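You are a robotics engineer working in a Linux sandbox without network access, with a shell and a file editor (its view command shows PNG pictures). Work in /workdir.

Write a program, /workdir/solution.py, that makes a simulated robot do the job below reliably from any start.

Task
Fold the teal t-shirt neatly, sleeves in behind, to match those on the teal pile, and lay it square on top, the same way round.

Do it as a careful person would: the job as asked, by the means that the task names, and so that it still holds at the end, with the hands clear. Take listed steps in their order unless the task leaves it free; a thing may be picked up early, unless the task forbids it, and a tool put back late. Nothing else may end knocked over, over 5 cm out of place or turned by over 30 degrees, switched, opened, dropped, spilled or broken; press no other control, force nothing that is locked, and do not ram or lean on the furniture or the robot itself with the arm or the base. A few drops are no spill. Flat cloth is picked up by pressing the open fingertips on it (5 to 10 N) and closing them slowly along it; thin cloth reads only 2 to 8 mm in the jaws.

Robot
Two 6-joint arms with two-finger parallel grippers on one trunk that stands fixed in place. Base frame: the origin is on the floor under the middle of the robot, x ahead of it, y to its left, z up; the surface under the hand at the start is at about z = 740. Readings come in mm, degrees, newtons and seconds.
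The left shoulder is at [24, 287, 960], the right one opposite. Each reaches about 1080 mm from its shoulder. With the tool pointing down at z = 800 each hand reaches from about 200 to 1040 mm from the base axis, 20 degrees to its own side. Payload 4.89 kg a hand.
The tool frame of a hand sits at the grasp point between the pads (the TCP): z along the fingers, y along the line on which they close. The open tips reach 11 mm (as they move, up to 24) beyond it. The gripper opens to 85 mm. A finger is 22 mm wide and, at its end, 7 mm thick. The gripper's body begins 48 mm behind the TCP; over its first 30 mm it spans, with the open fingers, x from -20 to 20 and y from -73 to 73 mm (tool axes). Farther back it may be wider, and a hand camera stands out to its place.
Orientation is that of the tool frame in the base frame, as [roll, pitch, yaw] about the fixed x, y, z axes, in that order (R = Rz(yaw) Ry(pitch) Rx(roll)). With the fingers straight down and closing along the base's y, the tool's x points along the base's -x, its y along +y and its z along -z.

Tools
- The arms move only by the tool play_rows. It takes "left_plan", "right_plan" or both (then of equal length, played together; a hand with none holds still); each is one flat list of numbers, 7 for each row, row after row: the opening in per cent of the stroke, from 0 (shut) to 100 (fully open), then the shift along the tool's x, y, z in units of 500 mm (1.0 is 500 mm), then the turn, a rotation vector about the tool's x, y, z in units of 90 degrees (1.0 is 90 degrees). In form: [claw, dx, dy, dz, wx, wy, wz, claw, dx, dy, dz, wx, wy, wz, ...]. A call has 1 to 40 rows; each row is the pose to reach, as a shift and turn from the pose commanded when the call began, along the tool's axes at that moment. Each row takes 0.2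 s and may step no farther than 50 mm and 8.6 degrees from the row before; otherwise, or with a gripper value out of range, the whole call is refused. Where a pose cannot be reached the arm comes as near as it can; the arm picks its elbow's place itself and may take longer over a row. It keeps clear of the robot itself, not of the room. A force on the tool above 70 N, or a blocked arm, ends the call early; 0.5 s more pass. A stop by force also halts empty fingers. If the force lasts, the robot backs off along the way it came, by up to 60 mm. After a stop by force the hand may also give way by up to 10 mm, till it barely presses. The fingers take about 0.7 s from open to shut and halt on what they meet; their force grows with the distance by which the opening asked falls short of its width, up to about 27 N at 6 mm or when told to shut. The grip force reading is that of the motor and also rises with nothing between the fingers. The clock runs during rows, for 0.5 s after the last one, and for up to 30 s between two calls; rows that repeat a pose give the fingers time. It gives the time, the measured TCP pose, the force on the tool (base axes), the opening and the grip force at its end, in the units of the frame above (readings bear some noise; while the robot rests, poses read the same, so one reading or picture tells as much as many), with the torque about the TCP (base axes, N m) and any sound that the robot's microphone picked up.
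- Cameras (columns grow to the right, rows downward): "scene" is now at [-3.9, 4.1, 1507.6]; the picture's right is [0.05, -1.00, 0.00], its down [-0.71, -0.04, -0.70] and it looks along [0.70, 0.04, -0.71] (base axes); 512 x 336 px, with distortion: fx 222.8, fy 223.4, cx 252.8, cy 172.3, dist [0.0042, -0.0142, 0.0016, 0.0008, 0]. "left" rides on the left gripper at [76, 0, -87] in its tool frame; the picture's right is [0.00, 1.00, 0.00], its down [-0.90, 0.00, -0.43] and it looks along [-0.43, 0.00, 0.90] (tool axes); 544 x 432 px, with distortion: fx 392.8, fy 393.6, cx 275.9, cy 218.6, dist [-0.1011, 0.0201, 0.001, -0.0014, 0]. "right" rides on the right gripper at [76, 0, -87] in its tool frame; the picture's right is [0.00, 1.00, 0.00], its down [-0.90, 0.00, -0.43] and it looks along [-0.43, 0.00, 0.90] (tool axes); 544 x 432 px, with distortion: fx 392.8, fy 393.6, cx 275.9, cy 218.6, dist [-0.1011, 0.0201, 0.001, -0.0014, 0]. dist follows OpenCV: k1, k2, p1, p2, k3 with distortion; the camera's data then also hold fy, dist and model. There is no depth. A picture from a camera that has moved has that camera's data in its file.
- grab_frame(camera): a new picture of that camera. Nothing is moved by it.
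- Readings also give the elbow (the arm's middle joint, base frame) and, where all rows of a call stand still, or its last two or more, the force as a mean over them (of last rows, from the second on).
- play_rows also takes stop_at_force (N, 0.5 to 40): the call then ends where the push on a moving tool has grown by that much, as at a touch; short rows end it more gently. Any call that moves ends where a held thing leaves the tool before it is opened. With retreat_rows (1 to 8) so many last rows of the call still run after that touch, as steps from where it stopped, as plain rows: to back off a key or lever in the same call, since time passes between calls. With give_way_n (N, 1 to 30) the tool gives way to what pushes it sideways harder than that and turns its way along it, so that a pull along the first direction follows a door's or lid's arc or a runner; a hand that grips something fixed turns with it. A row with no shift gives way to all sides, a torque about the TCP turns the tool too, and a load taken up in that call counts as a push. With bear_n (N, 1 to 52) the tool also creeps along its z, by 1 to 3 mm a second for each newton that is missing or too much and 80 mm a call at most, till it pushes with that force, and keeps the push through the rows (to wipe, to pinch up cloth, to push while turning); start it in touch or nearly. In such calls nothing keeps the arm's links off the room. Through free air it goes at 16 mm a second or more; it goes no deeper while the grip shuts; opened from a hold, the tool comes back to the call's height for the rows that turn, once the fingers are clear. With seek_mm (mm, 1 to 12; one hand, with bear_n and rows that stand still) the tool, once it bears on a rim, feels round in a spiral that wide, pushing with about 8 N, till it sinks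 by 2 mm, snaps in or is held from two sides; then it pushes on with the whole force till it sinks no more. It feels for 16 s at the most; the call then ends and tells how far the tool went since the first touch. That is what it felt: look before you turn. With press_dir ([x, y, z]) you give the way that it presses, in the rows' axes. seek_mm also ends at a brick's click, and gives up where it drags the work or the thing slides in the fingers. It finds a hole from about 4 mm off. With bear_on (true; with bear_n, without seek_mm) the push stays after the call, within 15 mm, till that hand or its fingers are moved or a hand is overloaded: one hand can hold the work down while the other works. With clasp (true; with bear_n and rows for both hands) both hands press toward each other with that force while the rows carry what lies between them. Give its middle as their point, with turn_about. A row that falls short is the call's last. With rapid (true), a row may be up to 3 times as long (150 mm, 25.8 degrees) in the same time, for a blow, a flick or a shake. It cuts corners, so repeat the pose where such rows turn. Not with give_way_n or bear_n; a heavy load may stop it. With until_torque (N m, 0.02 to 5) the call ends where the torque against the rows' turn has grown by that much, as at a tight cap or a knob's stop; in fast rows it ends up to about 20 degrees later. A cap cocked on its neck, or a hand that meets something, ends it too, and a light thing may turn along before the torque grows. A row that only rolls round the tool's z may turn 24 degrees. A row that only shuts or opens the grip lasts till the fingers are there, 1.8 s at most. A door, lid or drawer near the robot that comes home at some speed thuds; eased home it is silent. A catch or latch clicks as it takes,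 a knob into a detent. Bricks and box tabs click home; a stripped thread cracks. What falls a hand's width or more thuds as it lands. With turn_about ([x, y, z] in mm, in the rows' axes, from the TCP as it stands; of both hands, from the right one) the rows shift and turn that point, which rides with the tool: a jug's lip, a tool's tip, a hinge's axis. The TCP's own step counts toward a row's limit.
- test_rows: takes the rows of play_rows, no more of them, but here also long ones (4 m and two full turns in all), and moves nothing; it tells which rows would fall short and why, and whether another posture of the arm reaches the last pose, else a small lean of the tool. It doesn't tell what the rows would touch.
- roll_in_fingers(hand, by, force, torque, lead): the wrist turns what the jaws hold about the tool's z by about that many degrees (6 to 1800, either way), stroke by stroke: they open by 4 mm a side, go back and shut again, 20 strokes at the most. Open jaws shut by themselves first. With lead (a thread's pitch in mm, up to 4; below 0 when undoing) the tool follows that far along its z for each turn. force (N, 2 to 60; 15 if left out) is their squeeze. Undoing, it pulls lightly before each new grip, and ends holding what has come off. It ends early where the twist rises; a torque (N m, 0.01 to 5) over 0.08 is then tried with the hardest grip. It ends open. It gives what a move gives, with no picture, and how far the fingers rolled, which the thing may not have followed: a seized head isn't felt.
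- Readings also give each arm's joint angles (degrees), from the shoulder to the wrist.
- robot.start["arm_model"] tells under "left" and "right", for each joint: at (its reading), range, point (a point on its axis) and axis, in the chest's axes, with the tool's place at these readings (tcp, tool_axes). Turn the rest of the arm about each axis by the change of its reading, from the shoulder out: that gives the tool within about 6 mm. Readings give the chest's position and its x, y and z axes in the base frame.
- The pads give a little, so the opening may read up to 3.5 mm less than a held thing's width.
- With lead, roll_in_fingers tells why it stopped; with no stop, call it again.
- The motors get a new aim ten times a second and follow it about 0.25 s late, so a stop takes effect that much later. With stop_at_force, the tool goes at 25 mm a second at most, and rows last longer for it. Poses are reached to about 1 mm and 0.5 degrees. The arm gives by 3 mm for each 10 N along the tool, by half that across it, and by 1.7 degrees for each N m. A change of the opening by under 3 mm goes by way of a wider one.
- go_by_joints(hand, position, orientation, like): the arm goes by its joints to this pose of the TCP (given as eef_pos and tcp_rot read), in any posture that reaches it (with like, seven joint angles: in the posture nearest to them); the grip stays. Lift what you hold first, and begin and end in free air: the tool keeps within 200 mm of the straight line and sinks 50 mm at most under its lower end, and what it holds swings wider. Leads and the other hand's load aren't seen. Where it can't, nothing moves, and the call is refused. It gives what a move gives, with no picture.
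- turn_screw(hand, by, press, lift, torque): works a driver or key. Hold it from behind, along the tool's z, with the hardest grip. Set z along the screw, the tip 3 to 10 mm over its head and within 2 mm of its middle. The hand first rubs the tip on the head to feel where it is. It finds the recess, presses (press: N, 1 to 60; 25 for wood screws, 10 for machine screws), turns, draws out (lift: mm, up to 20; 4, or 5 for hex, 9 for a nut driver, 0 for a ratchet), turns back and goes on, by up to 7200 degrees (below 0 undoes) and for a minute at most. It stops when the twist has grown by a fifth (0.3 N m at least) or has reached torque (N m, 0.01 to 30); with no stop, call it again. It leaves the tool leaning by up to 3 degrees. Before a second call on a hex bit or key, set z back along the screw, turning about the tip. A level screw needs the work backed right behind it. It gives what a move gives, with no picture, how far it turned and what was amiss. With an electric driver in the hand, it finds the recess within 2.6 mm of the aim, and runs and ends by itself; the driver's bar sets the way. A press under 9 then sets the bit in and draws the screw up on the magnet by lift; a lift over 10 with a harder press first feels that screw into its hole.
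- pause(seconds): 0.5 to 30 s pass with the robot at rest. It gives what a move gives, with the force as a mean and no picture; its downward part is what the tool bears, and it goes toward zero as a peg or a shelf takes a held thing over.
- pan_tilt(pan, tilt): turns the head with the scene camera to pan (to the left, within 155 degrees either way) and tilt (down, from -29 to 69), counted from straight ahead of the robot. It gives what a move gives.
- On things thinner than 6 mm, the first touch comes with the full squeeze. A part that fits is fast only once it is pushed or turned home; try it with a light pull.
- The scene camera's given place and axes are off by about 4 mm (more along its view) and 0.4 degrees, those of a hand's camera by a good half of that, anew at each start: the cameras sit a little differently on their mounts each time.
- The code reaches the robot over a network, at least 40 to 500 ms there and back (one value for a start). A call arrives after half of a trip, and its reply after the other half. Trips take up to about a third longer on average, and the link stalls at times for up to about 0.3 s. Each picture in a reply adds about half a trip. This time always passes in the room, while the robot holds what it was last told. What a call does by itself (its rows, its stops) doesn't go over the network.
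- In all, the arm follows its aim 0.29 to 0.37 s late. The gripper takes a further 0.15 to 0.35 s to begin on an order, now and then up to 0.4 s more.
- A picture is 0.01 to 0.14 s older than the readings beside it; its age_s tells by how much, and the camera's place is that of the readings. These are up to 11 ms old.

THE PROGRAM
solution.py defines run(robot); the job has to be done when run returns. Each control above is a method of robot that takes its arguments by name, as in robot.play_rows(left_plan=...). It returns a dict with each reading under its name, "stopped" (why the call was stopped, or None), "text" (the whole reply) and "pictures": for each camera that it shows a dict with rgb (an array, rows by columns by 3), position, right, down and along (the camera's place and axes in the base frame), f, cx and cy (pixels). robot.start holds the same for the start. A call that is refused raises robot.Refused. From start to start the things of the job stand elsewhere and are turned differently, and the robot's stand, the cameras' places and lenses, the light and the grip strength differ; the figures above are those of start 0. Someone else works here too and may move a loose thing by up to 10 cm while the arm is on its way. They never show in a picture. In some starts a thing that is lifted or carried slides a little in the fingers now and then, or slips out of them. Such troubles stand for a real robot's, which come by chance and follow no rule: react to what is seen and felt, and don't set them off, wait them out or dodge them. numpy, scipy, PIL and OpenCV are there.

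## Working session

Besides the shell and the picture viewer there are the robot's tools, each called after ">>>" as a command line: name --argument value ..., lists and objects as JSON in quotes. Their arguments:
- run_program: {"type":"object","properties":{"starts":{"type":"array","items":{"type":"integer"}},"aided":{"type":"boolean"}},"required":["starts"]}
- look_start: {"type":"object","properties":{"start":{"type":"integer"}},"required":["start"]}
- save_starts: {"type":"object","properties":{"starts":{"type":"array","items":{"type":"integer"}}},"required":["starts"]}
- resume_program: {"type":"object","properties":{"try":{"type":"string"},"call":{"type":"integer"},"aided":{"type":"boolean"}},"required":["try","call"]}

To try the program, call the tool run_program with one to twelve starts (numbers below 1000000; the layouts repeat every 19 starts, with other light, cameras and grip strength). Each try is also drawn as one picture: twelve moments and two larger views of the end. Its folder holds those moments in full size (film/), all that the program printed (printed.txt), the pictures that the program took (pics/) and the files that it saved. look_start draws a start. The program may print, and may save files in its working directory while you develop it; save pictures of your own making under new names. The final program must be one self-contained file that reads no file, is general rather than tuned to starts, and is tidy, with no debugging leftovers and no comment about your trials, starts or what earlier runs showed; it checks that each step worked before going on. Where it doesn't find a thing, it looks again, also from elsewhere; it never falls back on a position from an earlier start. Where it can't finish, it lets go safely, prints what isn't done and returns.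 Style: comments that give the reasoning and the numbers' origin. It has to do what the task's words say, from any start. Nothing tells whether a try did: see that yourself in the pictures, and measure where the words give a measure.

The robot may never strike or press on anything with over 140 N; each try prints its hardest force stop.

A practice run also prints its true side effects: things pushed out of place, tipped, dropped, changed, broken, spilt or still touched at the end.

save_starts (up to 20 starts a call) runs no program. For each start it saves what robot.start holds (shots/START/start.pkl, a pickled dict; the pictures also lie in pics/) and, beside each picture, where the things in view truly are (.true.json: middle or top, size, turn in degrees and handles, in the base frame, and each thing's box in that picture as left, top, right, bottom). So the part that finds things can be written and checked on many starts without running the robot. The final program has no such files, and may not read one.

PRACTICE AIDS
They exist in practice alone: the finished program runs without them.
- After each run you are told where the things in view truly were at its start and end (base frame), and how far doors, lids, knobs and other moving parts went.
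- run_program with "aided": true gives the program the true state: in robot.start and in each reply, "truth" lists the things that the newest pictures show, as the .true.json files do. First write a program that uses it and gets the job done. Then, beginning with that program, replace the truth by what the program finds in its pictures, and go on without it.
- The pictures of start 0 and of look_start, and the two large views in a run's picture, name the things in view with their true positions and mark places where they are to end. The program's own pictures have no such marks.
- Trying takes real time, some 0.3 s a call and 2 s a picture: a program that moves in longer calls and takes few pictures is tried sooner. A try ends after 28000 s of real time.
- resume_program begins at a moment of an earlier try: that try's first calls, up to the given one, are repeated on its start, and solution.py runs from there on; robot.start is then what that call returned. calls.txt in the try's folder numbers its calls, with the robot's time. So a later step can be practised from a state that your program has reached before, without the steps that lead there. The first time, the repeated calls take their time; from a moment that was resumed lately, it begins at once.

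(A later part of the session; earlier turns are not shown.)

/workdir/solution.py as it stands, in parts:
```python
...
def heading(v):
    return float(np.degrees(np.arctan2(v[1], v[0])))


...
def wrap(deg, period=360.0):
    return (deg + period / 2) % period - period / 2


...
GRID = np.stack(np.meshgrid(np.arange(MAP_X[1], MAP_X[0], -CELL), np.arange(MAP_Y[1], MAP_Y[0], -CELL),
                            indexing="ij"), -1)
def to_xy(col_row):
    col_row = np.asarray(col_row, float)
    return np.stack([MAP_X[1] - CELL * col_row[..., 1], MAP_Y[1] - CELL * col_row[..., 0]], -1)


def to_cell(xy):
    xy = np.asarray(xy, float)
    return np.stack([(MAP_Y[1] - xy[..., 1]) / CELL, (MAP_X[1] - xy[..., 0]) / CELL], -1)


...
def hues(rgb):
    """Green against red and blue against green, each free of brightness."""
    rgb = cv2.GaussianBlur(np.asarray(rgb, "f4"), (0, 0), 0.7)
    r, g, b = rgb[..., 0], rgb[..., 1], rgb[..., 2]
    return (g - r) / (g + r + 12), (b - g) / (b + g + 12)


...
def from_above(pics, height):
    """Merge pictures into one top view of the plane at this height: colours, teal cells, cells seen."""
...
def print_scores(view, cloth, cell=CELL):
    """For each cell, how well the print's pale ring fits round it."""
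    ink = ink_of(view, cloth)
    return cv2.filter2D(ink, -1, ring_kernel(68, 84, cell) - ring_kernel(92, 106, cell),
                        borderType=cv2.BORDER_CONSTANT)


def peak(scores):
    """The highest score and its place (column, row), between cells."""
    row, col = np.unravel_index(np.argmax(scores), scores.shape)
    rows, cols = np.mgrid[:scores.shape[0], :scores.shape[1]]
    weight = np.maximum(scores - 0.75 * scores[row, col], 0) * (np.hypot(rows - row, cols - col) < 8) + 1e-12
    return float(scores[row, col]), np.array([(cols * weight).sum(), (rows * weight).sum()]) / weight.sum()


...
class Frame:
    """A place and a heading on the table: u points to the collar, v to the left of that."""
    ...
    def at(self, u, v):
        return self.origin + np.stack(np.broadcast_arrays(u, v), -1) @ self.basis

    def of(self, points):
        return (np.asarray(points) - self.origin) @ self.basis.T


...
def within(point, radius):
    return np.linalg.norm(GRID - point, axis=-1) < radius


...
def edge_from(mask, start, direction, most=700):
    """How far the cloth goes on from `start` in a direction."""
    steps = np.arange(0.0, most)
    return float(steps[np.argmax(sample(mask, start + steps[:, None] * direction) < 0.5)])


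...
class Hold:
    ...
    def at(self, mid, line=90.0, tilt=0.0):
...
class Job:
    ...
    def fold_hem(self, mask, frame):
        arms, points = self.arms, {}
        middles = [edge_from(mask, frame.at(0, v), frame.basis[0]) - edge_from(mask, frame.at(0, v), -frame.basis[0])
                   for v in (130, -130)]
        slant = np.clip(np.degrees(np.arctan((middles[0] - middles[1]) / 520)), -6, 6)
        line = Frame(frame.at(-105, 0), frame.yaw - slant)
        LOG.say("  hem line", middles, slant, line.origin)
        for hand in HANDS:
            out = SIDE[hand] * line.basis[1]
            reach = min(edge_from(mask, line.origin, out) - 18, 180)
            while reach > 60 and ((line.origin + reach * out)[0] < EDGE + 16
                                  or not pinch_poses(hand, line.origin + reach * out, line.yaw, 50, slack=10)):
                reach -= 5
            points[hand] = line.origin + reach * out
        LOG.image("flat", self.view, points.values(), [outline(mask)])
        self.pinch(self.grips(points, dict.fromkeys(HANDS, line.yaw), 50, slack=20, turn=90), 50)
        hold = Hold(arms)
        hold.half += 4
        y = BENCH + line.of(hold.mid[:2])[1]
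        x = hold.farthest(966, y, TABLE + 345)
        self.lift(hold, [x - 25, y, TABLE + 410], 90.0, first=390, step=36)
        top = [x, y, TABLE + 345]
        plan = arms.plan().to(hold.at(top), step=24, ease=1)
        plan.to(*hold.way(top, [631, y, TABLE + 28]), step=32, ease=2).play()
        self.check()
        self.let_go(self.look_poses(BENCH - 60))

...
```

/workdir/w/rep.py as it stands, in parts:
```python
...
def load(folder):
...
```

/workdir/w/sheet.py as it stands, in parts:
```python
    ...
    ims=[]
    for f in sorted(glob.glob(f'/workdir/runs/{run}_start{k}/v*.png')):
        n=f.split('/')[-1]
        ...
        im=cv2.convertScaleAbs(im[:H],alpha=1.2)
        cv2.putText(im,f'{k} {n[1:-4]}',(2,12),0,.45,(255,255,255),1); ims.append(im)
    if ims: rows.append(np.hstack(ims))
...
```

```bash
cd /workdir; for k in $(seq 36 47); do echo "== $k"; grep -E "shape \{|half \{|  top|SETBACK|taut|SHORT|end$" runs/013_start$k/log.txt | sed 's/np.float64//g; s/array//g' | sed -E 's/taut ([0-9]+).*/taut \1/' | cut -d']' -f2- | cut -c1-150 | tr '\n' '|' | sed 's/  */ /g; s/'"'"'//g'; echo; tail -1 runs/013_start$k/log.txt; done; python3 - <<'EOF'
import pickle,glob,cv2,numpy as np
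ims=[]
for k in (36,37,39,40,43,44,45,46,47):
    fs=sorted(glob.glob(f'/workdir/runs/013_start{k}/d*_over.pkl'))
    f=fs[-1] if k not in (36,43) else fs[4]
    p,t=pickle.load(open(f,'rb')); im=p[0]['rgb'][::-1,::-1,::-1][120:420,125:425]
    im=cv2.convertScaleAbs(im,alpha=120/im.mean()); cv2.putText(im,f"{k} top {t['top_z']}",(2,14),0,.5,(255,255,255),1); ims.append(im)
ims.append(ims[0]*0)
cv2.imwrite('/workdir/w/a.png',np.vstack([np.hstack(ims[:5]),np.hstack(ims[5:])]))
EOF
```

```text
== 36
 taut 519| taut 609| taut 435| taut 508| shape {frame: (([778. , -9.5]), 271), top: 232.46, hem: 389.0, left: 203.56, right: -201.12, width: 404.68, rough: 6.39, taper: 0.03| half {frame: (([715., 223.]), 1), top: 239.0, fold: 111.1, rough: 1.55, width: 439.0}| half {frame: (([714.7, 222.8]), 1), top: 238.0, fold: 110.59, rough: 2.18, width: 438.0}| top 0.5 1.0 [-58.1 -6.8] {left: (9368.75), right: (0.0), ends: (0.0)}| top 0.47 1.0 [-52. 8.] {left: (0.0), right: (0.0), ends: (0.0)}| SETBACK the shirt does not lie square on the pile| end|
[105 t=273 r=6695] end
== 37
 taut 536| taut 765| taut 448| taut 530| shape {frame: (([763.4, 31.7]), 274), top: 234.4, hem: 381.0, left: 212.35, right: -175.56, width: 387.91, rough: 7.92, taper: 0.07}| half {frame: (([706.6, 223.6]), -2), top: 236.0, fold: 104.62, rough: 3.37, width: 456.0}| half {frame: (([706.4, 223.8]), -2), top: 238.0, fold: 104.49, rough: 4.56, width: 459.0}| top 0.39 1.0 [-63.2 -17.6] {left: (9912.5), right: (0.0), ends: (0.0)}| top 0.37 1.0 [-59.4 -1.7] {left: (0.0), right: (0.0), ends: (0.0)}| top 0.4 1.0 [-62.6 -8.5] {left: (0.0), right: (0.0), ends: (0.0)}| end|
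[92 t=262 r=6543] end
== 38
 taut 523| taut 764| taut 445| taut 558| shape {frame: (([776.2, 58.8]), 268), top: 238.4, hem: 398.0, left: 160.29, right: -215.76, width: 376.05, rough: 7.37, taper: -0.08| end|
[50 t=137 r=4429] end
== 39
 taut 533| taut 622| taut 450| taut 544| shape {frame: (([768.1, 7.4]), 272), top: 235.36, hem: 389.0, left: 203.87, right: -190.38, width: 394.26, rough: 3.93, taper: 0.05| half {frame: (([713.3, 211. ]), -1), top: 240.0, fold: 109.24, rough: 5.37, width: 458.0}| half {frame: (([713.3, 210.9]), -1), top: 240.0, fold: 109.02, rough: 5.16, width: 458.0}| top 0.28 1.0 [-59. -2.] {left: (18593.75), right: (0.0), ends: (0.0)}| top 0.27 1.0 [-57.8 13. ] {left: (131.25), right: (0.0), ends: (0.0)}| top 0.28 1.0 [-67.4 10.2] {left: (0.0), right: (0.0), ends: (0.0)}| end|
[94 t=249 r=6220] end
== 40
 taut 515| taut 620| taut 432| taut 553| shape {frame: (([740.3, 13.6]), 273), top: 240.96, hem: 371.0, left: 227.47, right: -158.53, width: 386.0, rough: 4.39, taper: 0.09}| half {frame: (([710.5, 221.6]), 2), top: 248.0, fold: 100.89, rough: 1.41, width: 456.0}| half {frame: (([710.4, 222.2]), 2), top: 249.0, fold: 100.47, rough: 1.85, width: 455.0}| top 0.61 1.0 [-61.6 -6.2] {left: (16337.5), right: (0.0), ends: (0.0)}| top 0.62 1.0 [-51. 13.3] {left: (0.0), right: (0.0), ends: (0.0)}| top 0.63 1.0 [-53.3 12. ] {left: (0.0), right: (0.0), ends: (0.0)}| end|
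[95 t=232 r=6095] end
== 41
 taut 535| taut 609| taut 417| taut 549| shape {frame: (([798.9, 7.7]), 271), top: 222.33, hem: 378.0, left: 172.79, right: -225.26, width: 398.05, rough: 5.06, taper: 0.02| half {frame: (([753.9, 190.5]), 0), top: 220.0, fold: 137.74, rough: 8.26, width: 446.0}| SETBACK the first fold is not neat| end|
[64 t=186 r=5326] end
== 42
 taut 533| taut 688| taut 405| taut 563| shape {frame: (([724.1, 38. ]), 274), top: 239.25, hem: 359.0, left: 220.98, right: -138.16, width: 359.14, rough: 6.55, taper: 0.14| end|
[49 t=131 r=4461] end
== 43
 taut 530| taut 626| taut 438| taut 556| shape {frame: (([748.1, 34.1]), 275), top: 237.56, hem: 376.0, left: 233.4, right: -156.82, width: 390.22, rough: 8.7, taper: 0.16}| half {frame: (([716.9, 224. ]), 1), top: 243.0, fold: 109.92, rough: 3.16, width: 434.0}| half {frame: (([716.9, 223.8]), 1), top: 244.0, fold: 109.69, rough: 4.24, width: 434.0}| top 0.58 1.0 [-56.1 -7.5] {left: (18850.0), right: (0.0), ends: (0.0)}| top 0.55 1.0 [-46.8 -2.7] {left: (0.0), right: (0.0), ends: (0.0)}| SETBACK the shirt does not lie square on the pile| end|
[106 t=281 r=6641] end
== 44
 taut 536| taut 615| taut 434| taut 523| shape {frame: (([775.9, -14.8]), 271), top: 216.29, hem: 397.0, left: 205.95, right: -202.0, width: 407.95, rough: 5.74, taper: 0.03}| half {frame: (([711.5, 212.9]), -2), top: 239.0, fold: 106.87, rough: 2.08, width: 473.0}| half {frame: (([711.9, 212.9]), -2), top: 238.0, fold: 107.02, rough: 2.16, width: 473.0}| top 0.55 1.0 [-64.6 -15.4] {left: (21081.25), right: (0.0), ends: (0.0)}| top 0.47 1.0 [-58.9 6.2] {left: (0.0), right: (0.0), ends: (0.0)}| top 0.48 1.0 [-56. -0.8] {left: (0.0), right: (0.0), ends: (0.0)}| end|
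[91 t=227 r=6051] end
== 45
 taut 530| taut 613| taut 450| taut 534| shape {frame: (([757.6, 40.2]), 274), top: 243.54, hem: 381.0, left: 213.06, right: -170.17, width: 383.23, rough: 5.51, taper: 0.16| half {frame: (([712.4, 222.3]), -1), top: 243.0, fold: 103.74, rough: 1.75, width: 451.0}| half {frame: (([712.6, 222.7]), -1), top: 244.0, fold: 104.26, rough: 1.89, width: 451.0}| top 0.6 1.0 [-63.8 -10. ] {left: (18731.25), right: (0.0), ends: (0.0)}| top 0.52 1.0 [-57.2 5.6] {left: (0.0), right: (0.0), ends: (0.0)}| top 0.53 1.0 [-58.1 2.6] {left: (0.0), right: (0.0), ends: (0.0)}| end|
[96 t=241 r=6105] end
== 46
 taut 528| taut 627| taut 436| taut 565| shape {frame: (([738.2, 15.1]), 271), top: 233.54, hem: 392.0, left: 241.61, right: -163.26, width: 404.88, rough: 5.5, taper: 0.04}| half {frame: (([714.4, 223.4]), 0), top: 246.0, fold: 105.52, rough: 4.57, width: 463.0}| half {frame: (([714.5, 223. ]), 1), top: 245.0, fold: 105.38, rough: 5.34, width: 463.0}| top 0.57 1.0 [-60. -5.8] {left: (19718.75), right: (0.0), ends: (0.0)}| top 0.54 1.0 [-49.9 0.5] {left: (0.0), right: (0.0), ends: (0.0)}| top 0.55 1.0 [-55.9 1. ] {left: (0.0), right: (0.0), ends: (0.0)}| end|
[92 t=235 r=5939] end
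== 47
 taut 541| taut 765| taut 461| taut 548| shape {frame: (([754.6, 22.1]), 272), top: 232.3, hem: 402.0, left: 230.66, right: -177.3, width: 407.96, rough: 3.31, taper: 0.06}| half {frame: (([712.3, 226.5]), 0), top: 237.0, fold: 106.83, rough: 2.25, width: 462.0}| half {frame: (([712.5, 226.2]), 0), top: 235.0, fold: 107.43, rough: 2.02, width: 465.0}| top 0.58 1.0 [-53.3 -17.7] {left: (15912.5), right: (0.0), ends: (0.0)}| top 0.57 1.0 [-47.5 5.6] {left: (0.0), right: (0.0), ends: (0.0)}| top 0.59 1.0 [-56.4 -2.4] {left: (0.0), right: (0.0), ends: (0.0)}| end|
[91 t=223 r=5846] end
```

View /workdir/w/a.png

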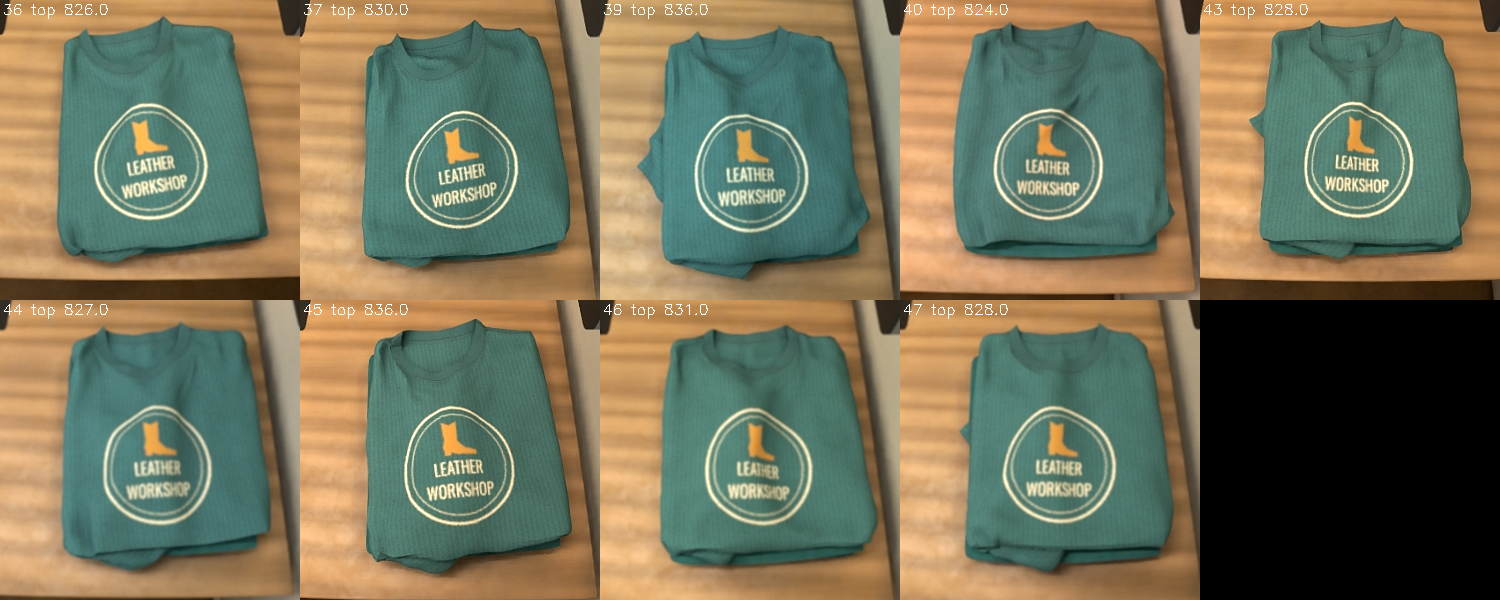

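```bash
cd /workdir && cat > w/sheet2.py <<'EOF'
import sys,glob,cv2,numpy as np,re
run=sys.argv[1]; ks=sys.argv[2].split(','); pat=sys.argv[3]; x0,x1,y0,y1=map(int,sys.argv[4].split(',')); per=int(sys.argv[5]); sc=float(sys.argv[6]) if len(sys.argv)>6 else 1
ims=[]
for k in ks:
    for f in sorted(glob.glob(f'/workdir/runs/{run}_start{k}/v*.png')):
        n=f.split('/')[-1]; im=cv2.imread(f)
        if not re.search(pat,n) or im.shape[:2]!=(360,740): continue
        im=im[int((1350-x1)/2.5):int((1350-x0)/2.5),int((1000-y1)/2.5):int((1000-y0)/2.5)]
        im=cv2.resize(im,None,fx=sc,fy=sc,interpolation=cv2.INTER_CUBIC); im=cv2.convertScaleAbs(im,alpha=125/im[im>0].mean())
        cv2.putText(im,f'{k} {n[1:-4]}',(2,12),0,.45,(255,255,255),1); ims.append(im)
while len(ims)%per: ims.append(ims[0]*0)
cv2.imwrite(sys.argv[7] if len(sys.argv)>7 else '/workdir/w/a.png',np.vstack([np.hstack(ims[i:i+per]) for i in range(0,len(ims),per)]))
EOF
python3 w/sheet2.py 013 36,37,39,40,43,44,45,46,47 side 560,1030,-420,160 5 1.3; python3 w/sheet2.py 013 36,37,38,39,40,41,42,43,44,45,46,47 'flat|capped' 540,1060,-280,540 4 1.1 w/b.png; for k in 36 37 39 40 43 44 45 46 47; do echo $k $(grep -E "let go" runs/013_start$k/log.txt | sed -n 6,7p | sed -E 's/.*let go//; s/\(array\([^)]*\),//g'); done
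```

```text
36 [ 2.8, 38.4), 3.0, 38.9)] [ 84.9, 0.2), 85.2, 0.1)]
37 [ 4.3, 42.7), 3.3, 43.2)]
39 [ 3.6, 37.1), 3.4, 14.7)]
40 [ 3.1, 41.4), 3.5, 41.8)]
43 [ 2.5, 31.0), 3.3, 30.9)] [ 85.1, 0.0), 85.2, 0.0)]
44 [ 3.3, 16.2), 3.6, 40.7)]
45 [ 3.3, 24.2), 3.4, 23.8)]
46 [ 4.5, 9.2), 3.0, 37.7)]
47 [ 3.1, 41.2), 3.0, 40.5)]
```

View /workdir/w/a.png

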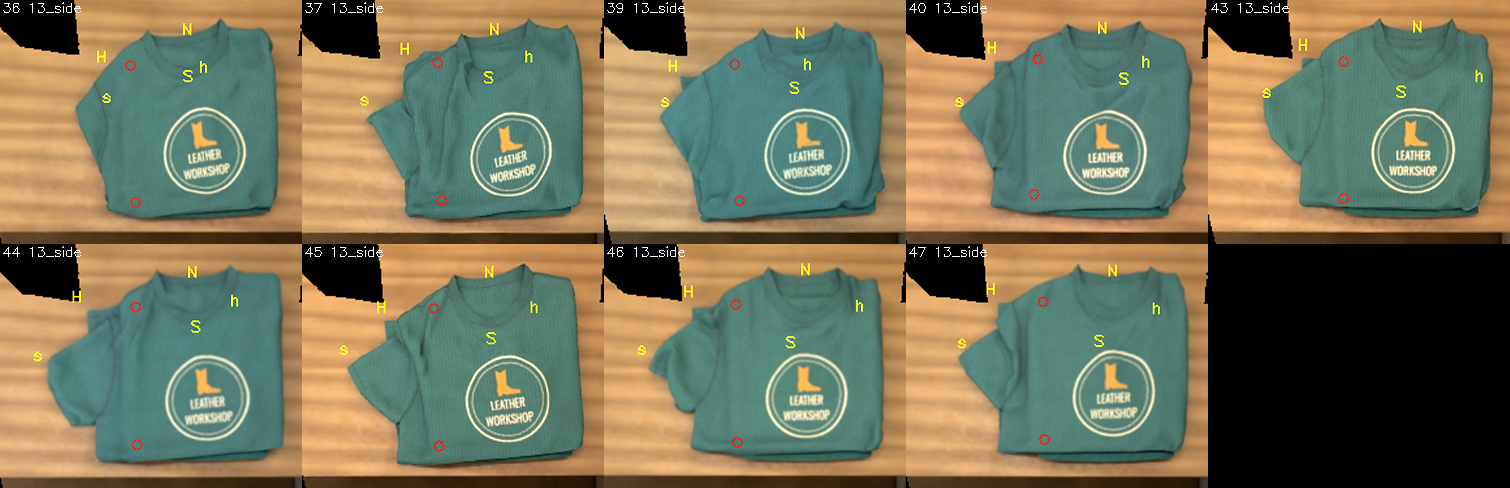

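View /workdir/w/b.png

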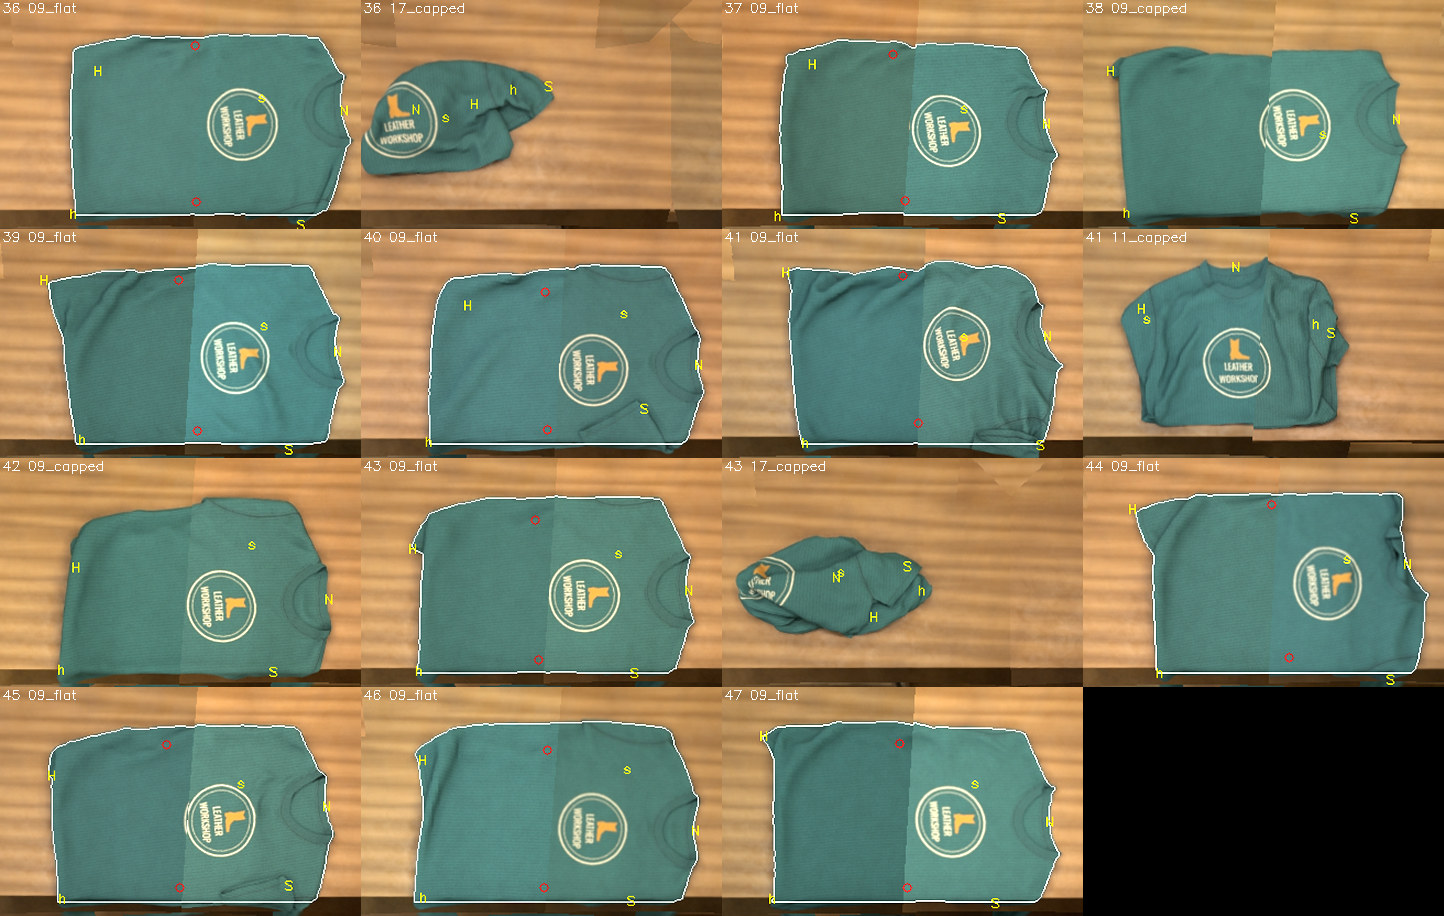

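```bash
cd /workdir && cat > w/t.py <<'EOF'
import re,numpy as np,pickle,glob
np.set_printoptions(precision=0,suppress=True,linewidth=200)
def nums(s): return [float(x) for x in re.findall(r'-?\d+\.?\d*',s)]
for k in (36,37,39,40,43,44,45,46,47):
    L=open(f'/workdir/runs/013_start{k}/log.txt').read().split('\n')
    i=[n for n,l in enumerate(L) if 'half {' in l][1]; out=[]; pile=None
    for l in L[:i]:
        if 'true pile' in l and 769.0 in nums(l.split('true pile')[1]): pile=np.array(nums(l.split('true pile')[1])[:2])
    for l in L[i:]:
        b=l.split(']',1)[-1]
        if 'true pile' in b and 769.0 in nums(b): pile=np.array(nums(b)[:2])
        if 'pinch' in b: n=nums(b); out.append(f"P{np.array(n[6:8])-pile}" if len(n)>8 else '')
        if 'shut' in b and len(nums(b))>8: n=nums(b); out.append(f"z{n[2]:.0f}/{n[7]:.0f} w{n[3]}/{n[8]} f{n[9]:.0f} dy{n[6]-pile[1]:.0f}")
        if b.strip().startswith('true [['): n=np.array(nums(b)[:12]).reshape(4,3); H=f"H{n[0,:2]-pile} h{n[1,:2]-pile}"
        if '  top ' in b: out.append(H+'\n     ')
        if 'pushed' in b or 'SETBACK' in b: break
    print(k,*out, 'tilt',k%2,'peel',170 if k//2%2 else 200)
EOF
python3 w/t.py; for k in 37 39 40 44 45 46 47; do echo $k $(grep "true pile" runs/013_start$k/log.txt | grep -v 1367 | (head -2; echo '->'; tail -3) | sed 's/.*true pile//') $(grep pushed runs/013_start$k/log.txt | sed 's/.*pushed//'); done
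```

```text
36 P[ 91. 315.] z751/752 w5.5/6.8 f10 dy320 H[125. 191.] h[106.  -7.]
      P[110. 132.] z787/788 w2.8/3.5 f39 dy136 H[-45. 128.] h[103.  -1.]
      tilt 0 peel 200
37 P[ 86. 302.] z750/752 w3.3/6.3 f26 dy305 H[139. 182.] h[123. -60.]
      P[112. 115.] z788/788 w4.7/4.0 f14 dy112 H[12. 59.] h[123. -60.]
      tilt 1 peel 200
39 P[ 88. 298.] z750/751 w2.5/4.0 f13 dy301 H[106. 252.] h[108.  -9.]
      P[111. 131.] z788/787 w4.8/3.4 f14 dy132 H[-37. 188.] h[107.  -8.]
      tilt 1 peel 170
40 P[ 98. 310.] z750/756 w4.1/8.2 f16 dy311 H[142. 212.] h[114. -86.]
      P[122. 122.] z788/788 w6.8/5.4 f8 dy122 H[135.  29.] h[117. -77.]
      tilt 0 peel 200
43 P[ 95. 321.] z750/754 w3.8/9.0 f31 dy328 H[147. 207.] h[  87. -133.]
      P[117. 128.] z787/788 w2.5/3.3 f31 dy132 H[ 15. 166.] h[  89. -127.]
      tilt 1 peel 170
44 P[ 87. 290.] z750/754 w4.9/5.1 f41 dy291 H[128. 230.] h[121. -75.]
      P[111. 115.] z788/788 w3.3/4.9 f10 dy115 H[-48. 131.] h[122. -73.]
      tilt 0 peel 200
45 P[ 94. 305.] z750/754 w6.5/7.6 f10 dy307 H[114. 231.] h[113. -66.]
      P[112. 127.] z788/787 w3.6/5.3 f5 dy124 H[-17. 140.] h[113. -64.]
      tilt 1 peel 200
46 P[ 99. 314.] z750/755 w3.0/7.4 f24 dy318 H[141. 221.] h[ 114. -109.]
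      P[120. 129.] z787/788 w5.8/3.0 f37 dy129 H[ 18. 153.] h[ 117. -101.]
      tilt 0 peel 170
47 P[ 92. 311.] z750/753 w3.7/7.4 f23 dy311 H[146. 215.] h[ 109. -103.]
      P[122. 113.] z787/788 w3.1/3.3 f41 dy113 H[  7. 154.] h[ 109. -102.]
      tilt 1 peel 170
37 ([831.0, -481.0, 769.0], -88.0) ([849.0, -487.0, 749.0], -91.0) -> [ 810.8 -335.5 736.8] [-0.1 1.3 2. ]
39 ([862.0, -488.0, 769.0], -88.0) ([880.0, -494.0, 749.0], -91.0) -> [ 827.3 -341. 738.9] [-0.2 3.2 4.4]
40 ([815.0, -584.0, 769.0], -91.0) ([832.0, -593.0, 749.0], -93.0) -> [ 807. -438.2 737.3] [-0.9 2.8 1.7]
44 ([819.0, -488.0, 769.0], -89.0) ([837.0, -496.0, 749.0], -92.0) -> [ 809.8 -343.3 736. ] [ 0.9 2.4 -0.8]
45 ([824.0, -484.0, 769.0], -88.0) ([842.0, -489.0, 749.0], -90.0) -> [ 809.2 -337.2 737. ] [-0.5 1.6 0.9]
46 ([847.0, -490.0, 769.0], -89.0) ([864.0, -497.0, 749.0], -92.0) -> [ 824.1 -343.6 737.9] [-0.1 3.9 2.9]
47 ([841.0, -479.0, 769.0], -89.0) ([859.0, -487.0, 749.0], -92.0) -> [ 816.3 -335.1 737.1] [ 1.3 -0.2 -0.7]
```

```bash
cd /workdir && cat > w/t.py <<'EOF'
import re,numpy as np,pickle,glob
np.set_printoptions(precision=0,suppress=True,linewidth=200)
exec(open('/workdir/solution.py').read())
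def nums(s): return [float(x) for x in re.findall(r'-?\d+\.?\d*',s)]
ims=[]
for k in (36,37,39,40,43,44,45,46,47):
    L=open(f'/workdir/runs/013_start{k}/log.txt').read().split('\n')
    i=[n for n,l in enumerate(L) if '  top ' in l][1]; call=int(nums(L[i])[0])
    for l in L[:i]:
        if 'true pile' in l and 769.0 in nums(l.split('true pile')[1]): n=nums(l.split('true pile')[1]); P=Frame(n[:2],n[3]+90)
    p,t=pickle.load(open(f'/workdir/runs/013_start{k}/d{call:03d}_over.pkl','rb'))
    print(k,'mid',P.of(t['centre'][:2]),'neck',P.of(t['neck'][:2]),'box',*P.of(np.array(t['corners'])[:,:2]),t['top_z'],P.origin,P.yaw)
    v,c,_=from_above(p,793); v=v.copy()
    cv2.polylines(v,[to_cell(P.at(np.array([186,186,-186,-186]),np.array([143,-143,-143,143]))).round().astype('i4')],True,(255,255,255),1)
    x,y=to_cell(P.origin).astype(int); im=v[y-90:y+90,x-75:x+75,::-1]; ims.append(cv2.resize(cv2.convertScaleAbs(im,alpha=120/im.mean()),None,fx=2,fy=2))
ims.append(ims[0]*0)
cv2.imwrite('/workdir/w/a.png',np.vstack([np.hstack(ims[:5]),np.hstack(ims[5:])]))
EOF
python3 w/t.py
```

```text
36 mid [-18.  -1.] neck [178.  37.] box [156. 138.] [-172.  140.] [-169. -123.] [ 157. -137.] 826.0 [ 802. -232.] 5.0
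37 mid [-16. -17.] neck [172.  24.] box [141. 126.] [-175.  126.] [-162. -134.] [ 169. -142.] 830.0 [ 798. -217.] 2.0
39 mid [-26.   9.] neck [172.  15.] box [152. 133.] [-179.  120.] [-131. -149.] [ 145. -136.] 836.0 [ 798. -223.] 2.0
40 mid [-3. -4.] neck [183.  19.] box [157. 133.] [-163.  135.] [-143. -140.] [ 160. -125.] 825.0 [ 801. -221.] 1.0
43 mid [-10.  -9.] neck [185.  -3.] box [160. 128.] [-158.  138.] [-162. -124.] [ 158. -141.] 828.0 [ 802. -234.] 2.0
44 mid [-20. -12.] neck [172.  25.] box [145. 134.] [-181.  121.] [-155. -143.] [ 151. -149.] 827.0 [ 800. -217.] 0.0
45 mid [-27.  -5.] neck [182.  25.] box [155. 126.] [-185.  121.] [-159. -141.] [ 168. -133.] 837.0 [ 796. -221.] 2.0
46 mid [-10.  -4.] neck [186.   5.] box [167. 129.] [-164.  137.] [-167. -133.] [ 160. -134.] 831.0 [ 799. -228.] 3.0
47 mid [-11. -11.] neck [181.  -1.] box [164. 124.] [-162.  125.] [-159. -131.] [ 163. -131.] 828.0 [ 798. -217.] 1.0
```

View /workdir/w/a.png

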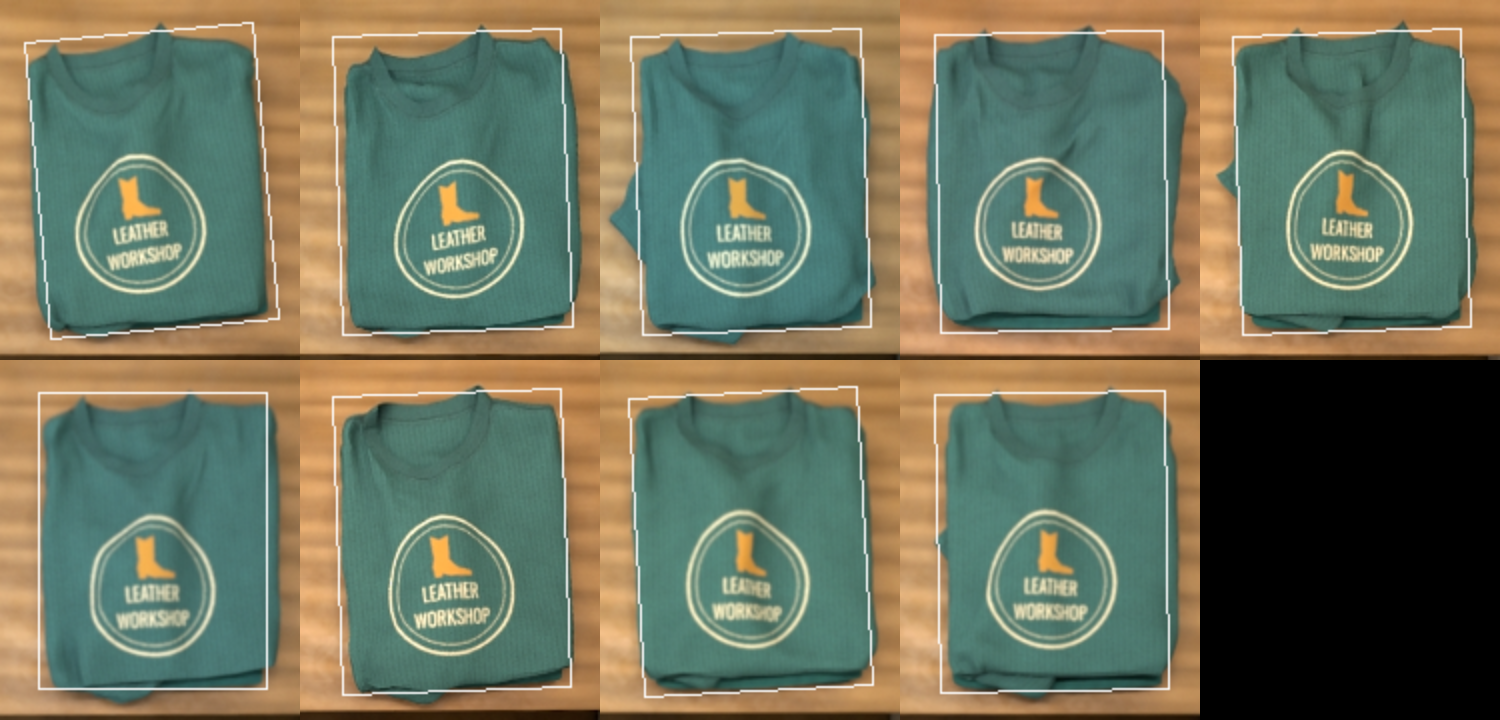

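View /workdir/runs/013_start40/film.png

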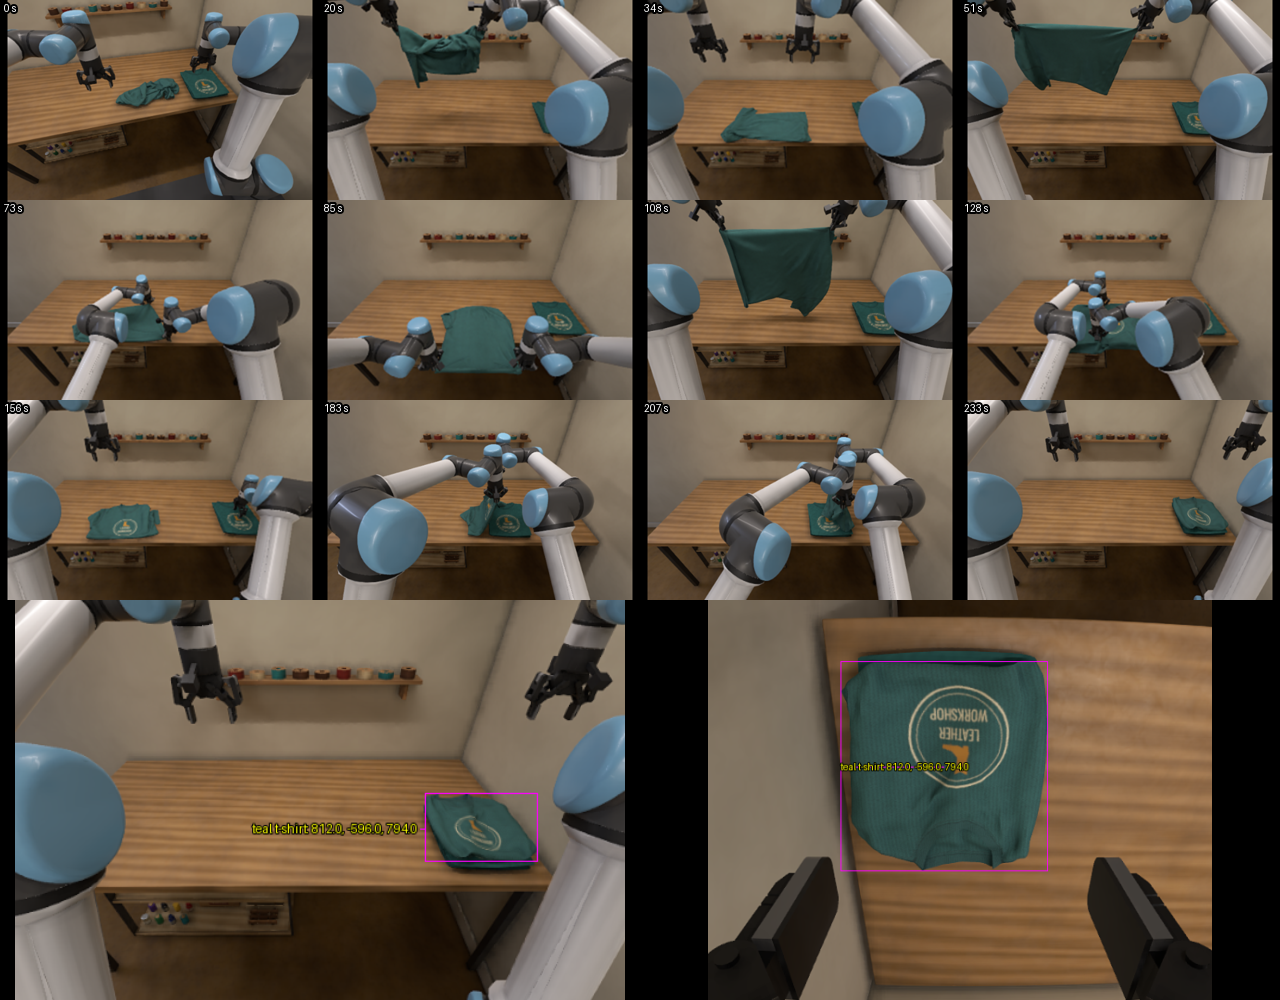

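```bash
cd /workdir && cat > w/t.py <<'EOF'
import re,numpy as np,pickle,glob
np.set_printoptions(precision=0,suppress=True,linewidth=200)
exec(open('/workdir/solution.py').read())
def nums(s): return [float(x) for x in re.findall(r'-?\d+\.?\d*',s.replace('float64',''))]
def boot(view,c):
    rgb=view.astype(float); r,g,b=rgb[...,0],rgb[...,1],rgb[...,2]
    ink=np.clip((0.14-hues(view)[0])/0.12,0,1)*within(c,58); o=np.clip((r-b)/(r+b+1)-0.25,0,1)*within(c,62)
    o=o*(o>0.3*o.max()); B=(GRID*o[...,None]).sum((0,1))/o.sum()
    return heading(B-c)
def collar(mask,f):
    v=np.arange(-130,131,2.5); top=np.array([edge_from(mask,f.at(0,q),f.basis[0]) for q in v]); top=ndimage.gaussian_filter1d(top,1)
    return v,top
for k in (36,37,39,40,41,43,44,45,46,47):
    d=f'/workdir/runs/013_start{k}/'; L=open(d+'log.txt').read().split('\n'); out=[]
    for l in L:
        if 'shape {' in l or 'half {' in l:
            n=nums(l); call=int(n[0]); f=Frame(n[3:5],n[5]); p,t=pickle.load(open(d+f'd{call:03d}_look.pkl','rb')); v,c,_=from_above(p,750)
            N=np.array(t['neck'][:2]); out.append(f"{'flat' if 'shape' in l else 'half'} frame {wrap(f.yaw+(90 if 'shape' in l else 0)):3.0f} neck {wrap(heading(N-f.origin)-f.yaw):3.0f} boot {wrap(boot(v,f.origin)-f.yaw):3.0f}")
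            if 'half' in l: break
        if 'hem line' in l: out.append(f"turn {-nums(l)[5]:4.1f} |")
    for l in [l for l in L if '  top ' in l][:2]:
        call=int(nums(l)[0]); p,t=pickle.load(open(d+f'd{call:03d}_over.pkl','rb')); v,c,_=from_above(p,793); m=to_xy(peak(print_scores(v,c))[1])
        py=[nums(q)[5] for q in L if '] pile (' in q][2]
        out.append(f"| neck {heading(np.array(t['neck'][:2])-m)-py:3.0f} boot {boot(v,m)-py:3.0f}")
    print(k,*out)
EOF
python3 w/t.py;  python3 w/sheet2.py 013 36,37,39,40,43,44,45,46,47 'half' 570,1010,-130,590 3 1.7
```

```text
36 flat frame   1 neck   7 boot  12 turn -0.4 | half frame   1 neck   6 boot  11 | neck   6 boot  14 | neck   7 boot  13
37 flat frame   4 neck  -0 boot   8 turn  0.8 | half frame  -2 neck   4 boot  15 | neck   6 boot  16 | neck   8 boot  14
39 flat frame   2 neck   1 boot  12 turn  5.4 | half frame  -1 neck   1 boot   6 | neck   1 boot  11 | neck   1 boot   6
40 flat frame   3 neck  -0 boot   6 turn -2.0 | half frame   2 neck   1 boot   6 | neck   3 boot  11 | neck   2 boot   6
41 flat frame   1 neck   4 boot  14 turn  5.6 | half frame   0 neck   1 boot   6
43 flat frame   5 neck  -2 boot   3 turn -4.0 | half frame   1 neck  -1 boot   5 | neck  -1 boot   6 | neck  -0 boot   3
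44 flat frame   1 neck  12 boot  13 turn  6.0 | half frame  -2 neck   2 boot  13 | neck   6 boot  13 | neck   5 boot   6
45 flat frame   4 neck   3 boot   6 turn  0.8 | half frame  -1 neck   2 boot  12 | neck   6 boot  14 | neck   5 boot   9
46 flat frame   1 neck  -2 boot   4 turn -2.2 | half frame   0 neck   0 boot   9 | neck   0 boot   6 | neck   2 boot   0
47 flat frame   2 neck  -2 boot   5 turn  1.5 | half frame   0 neck  -4 boot  12 | neck   0 boot   8 | neck  -0 boot   3
```

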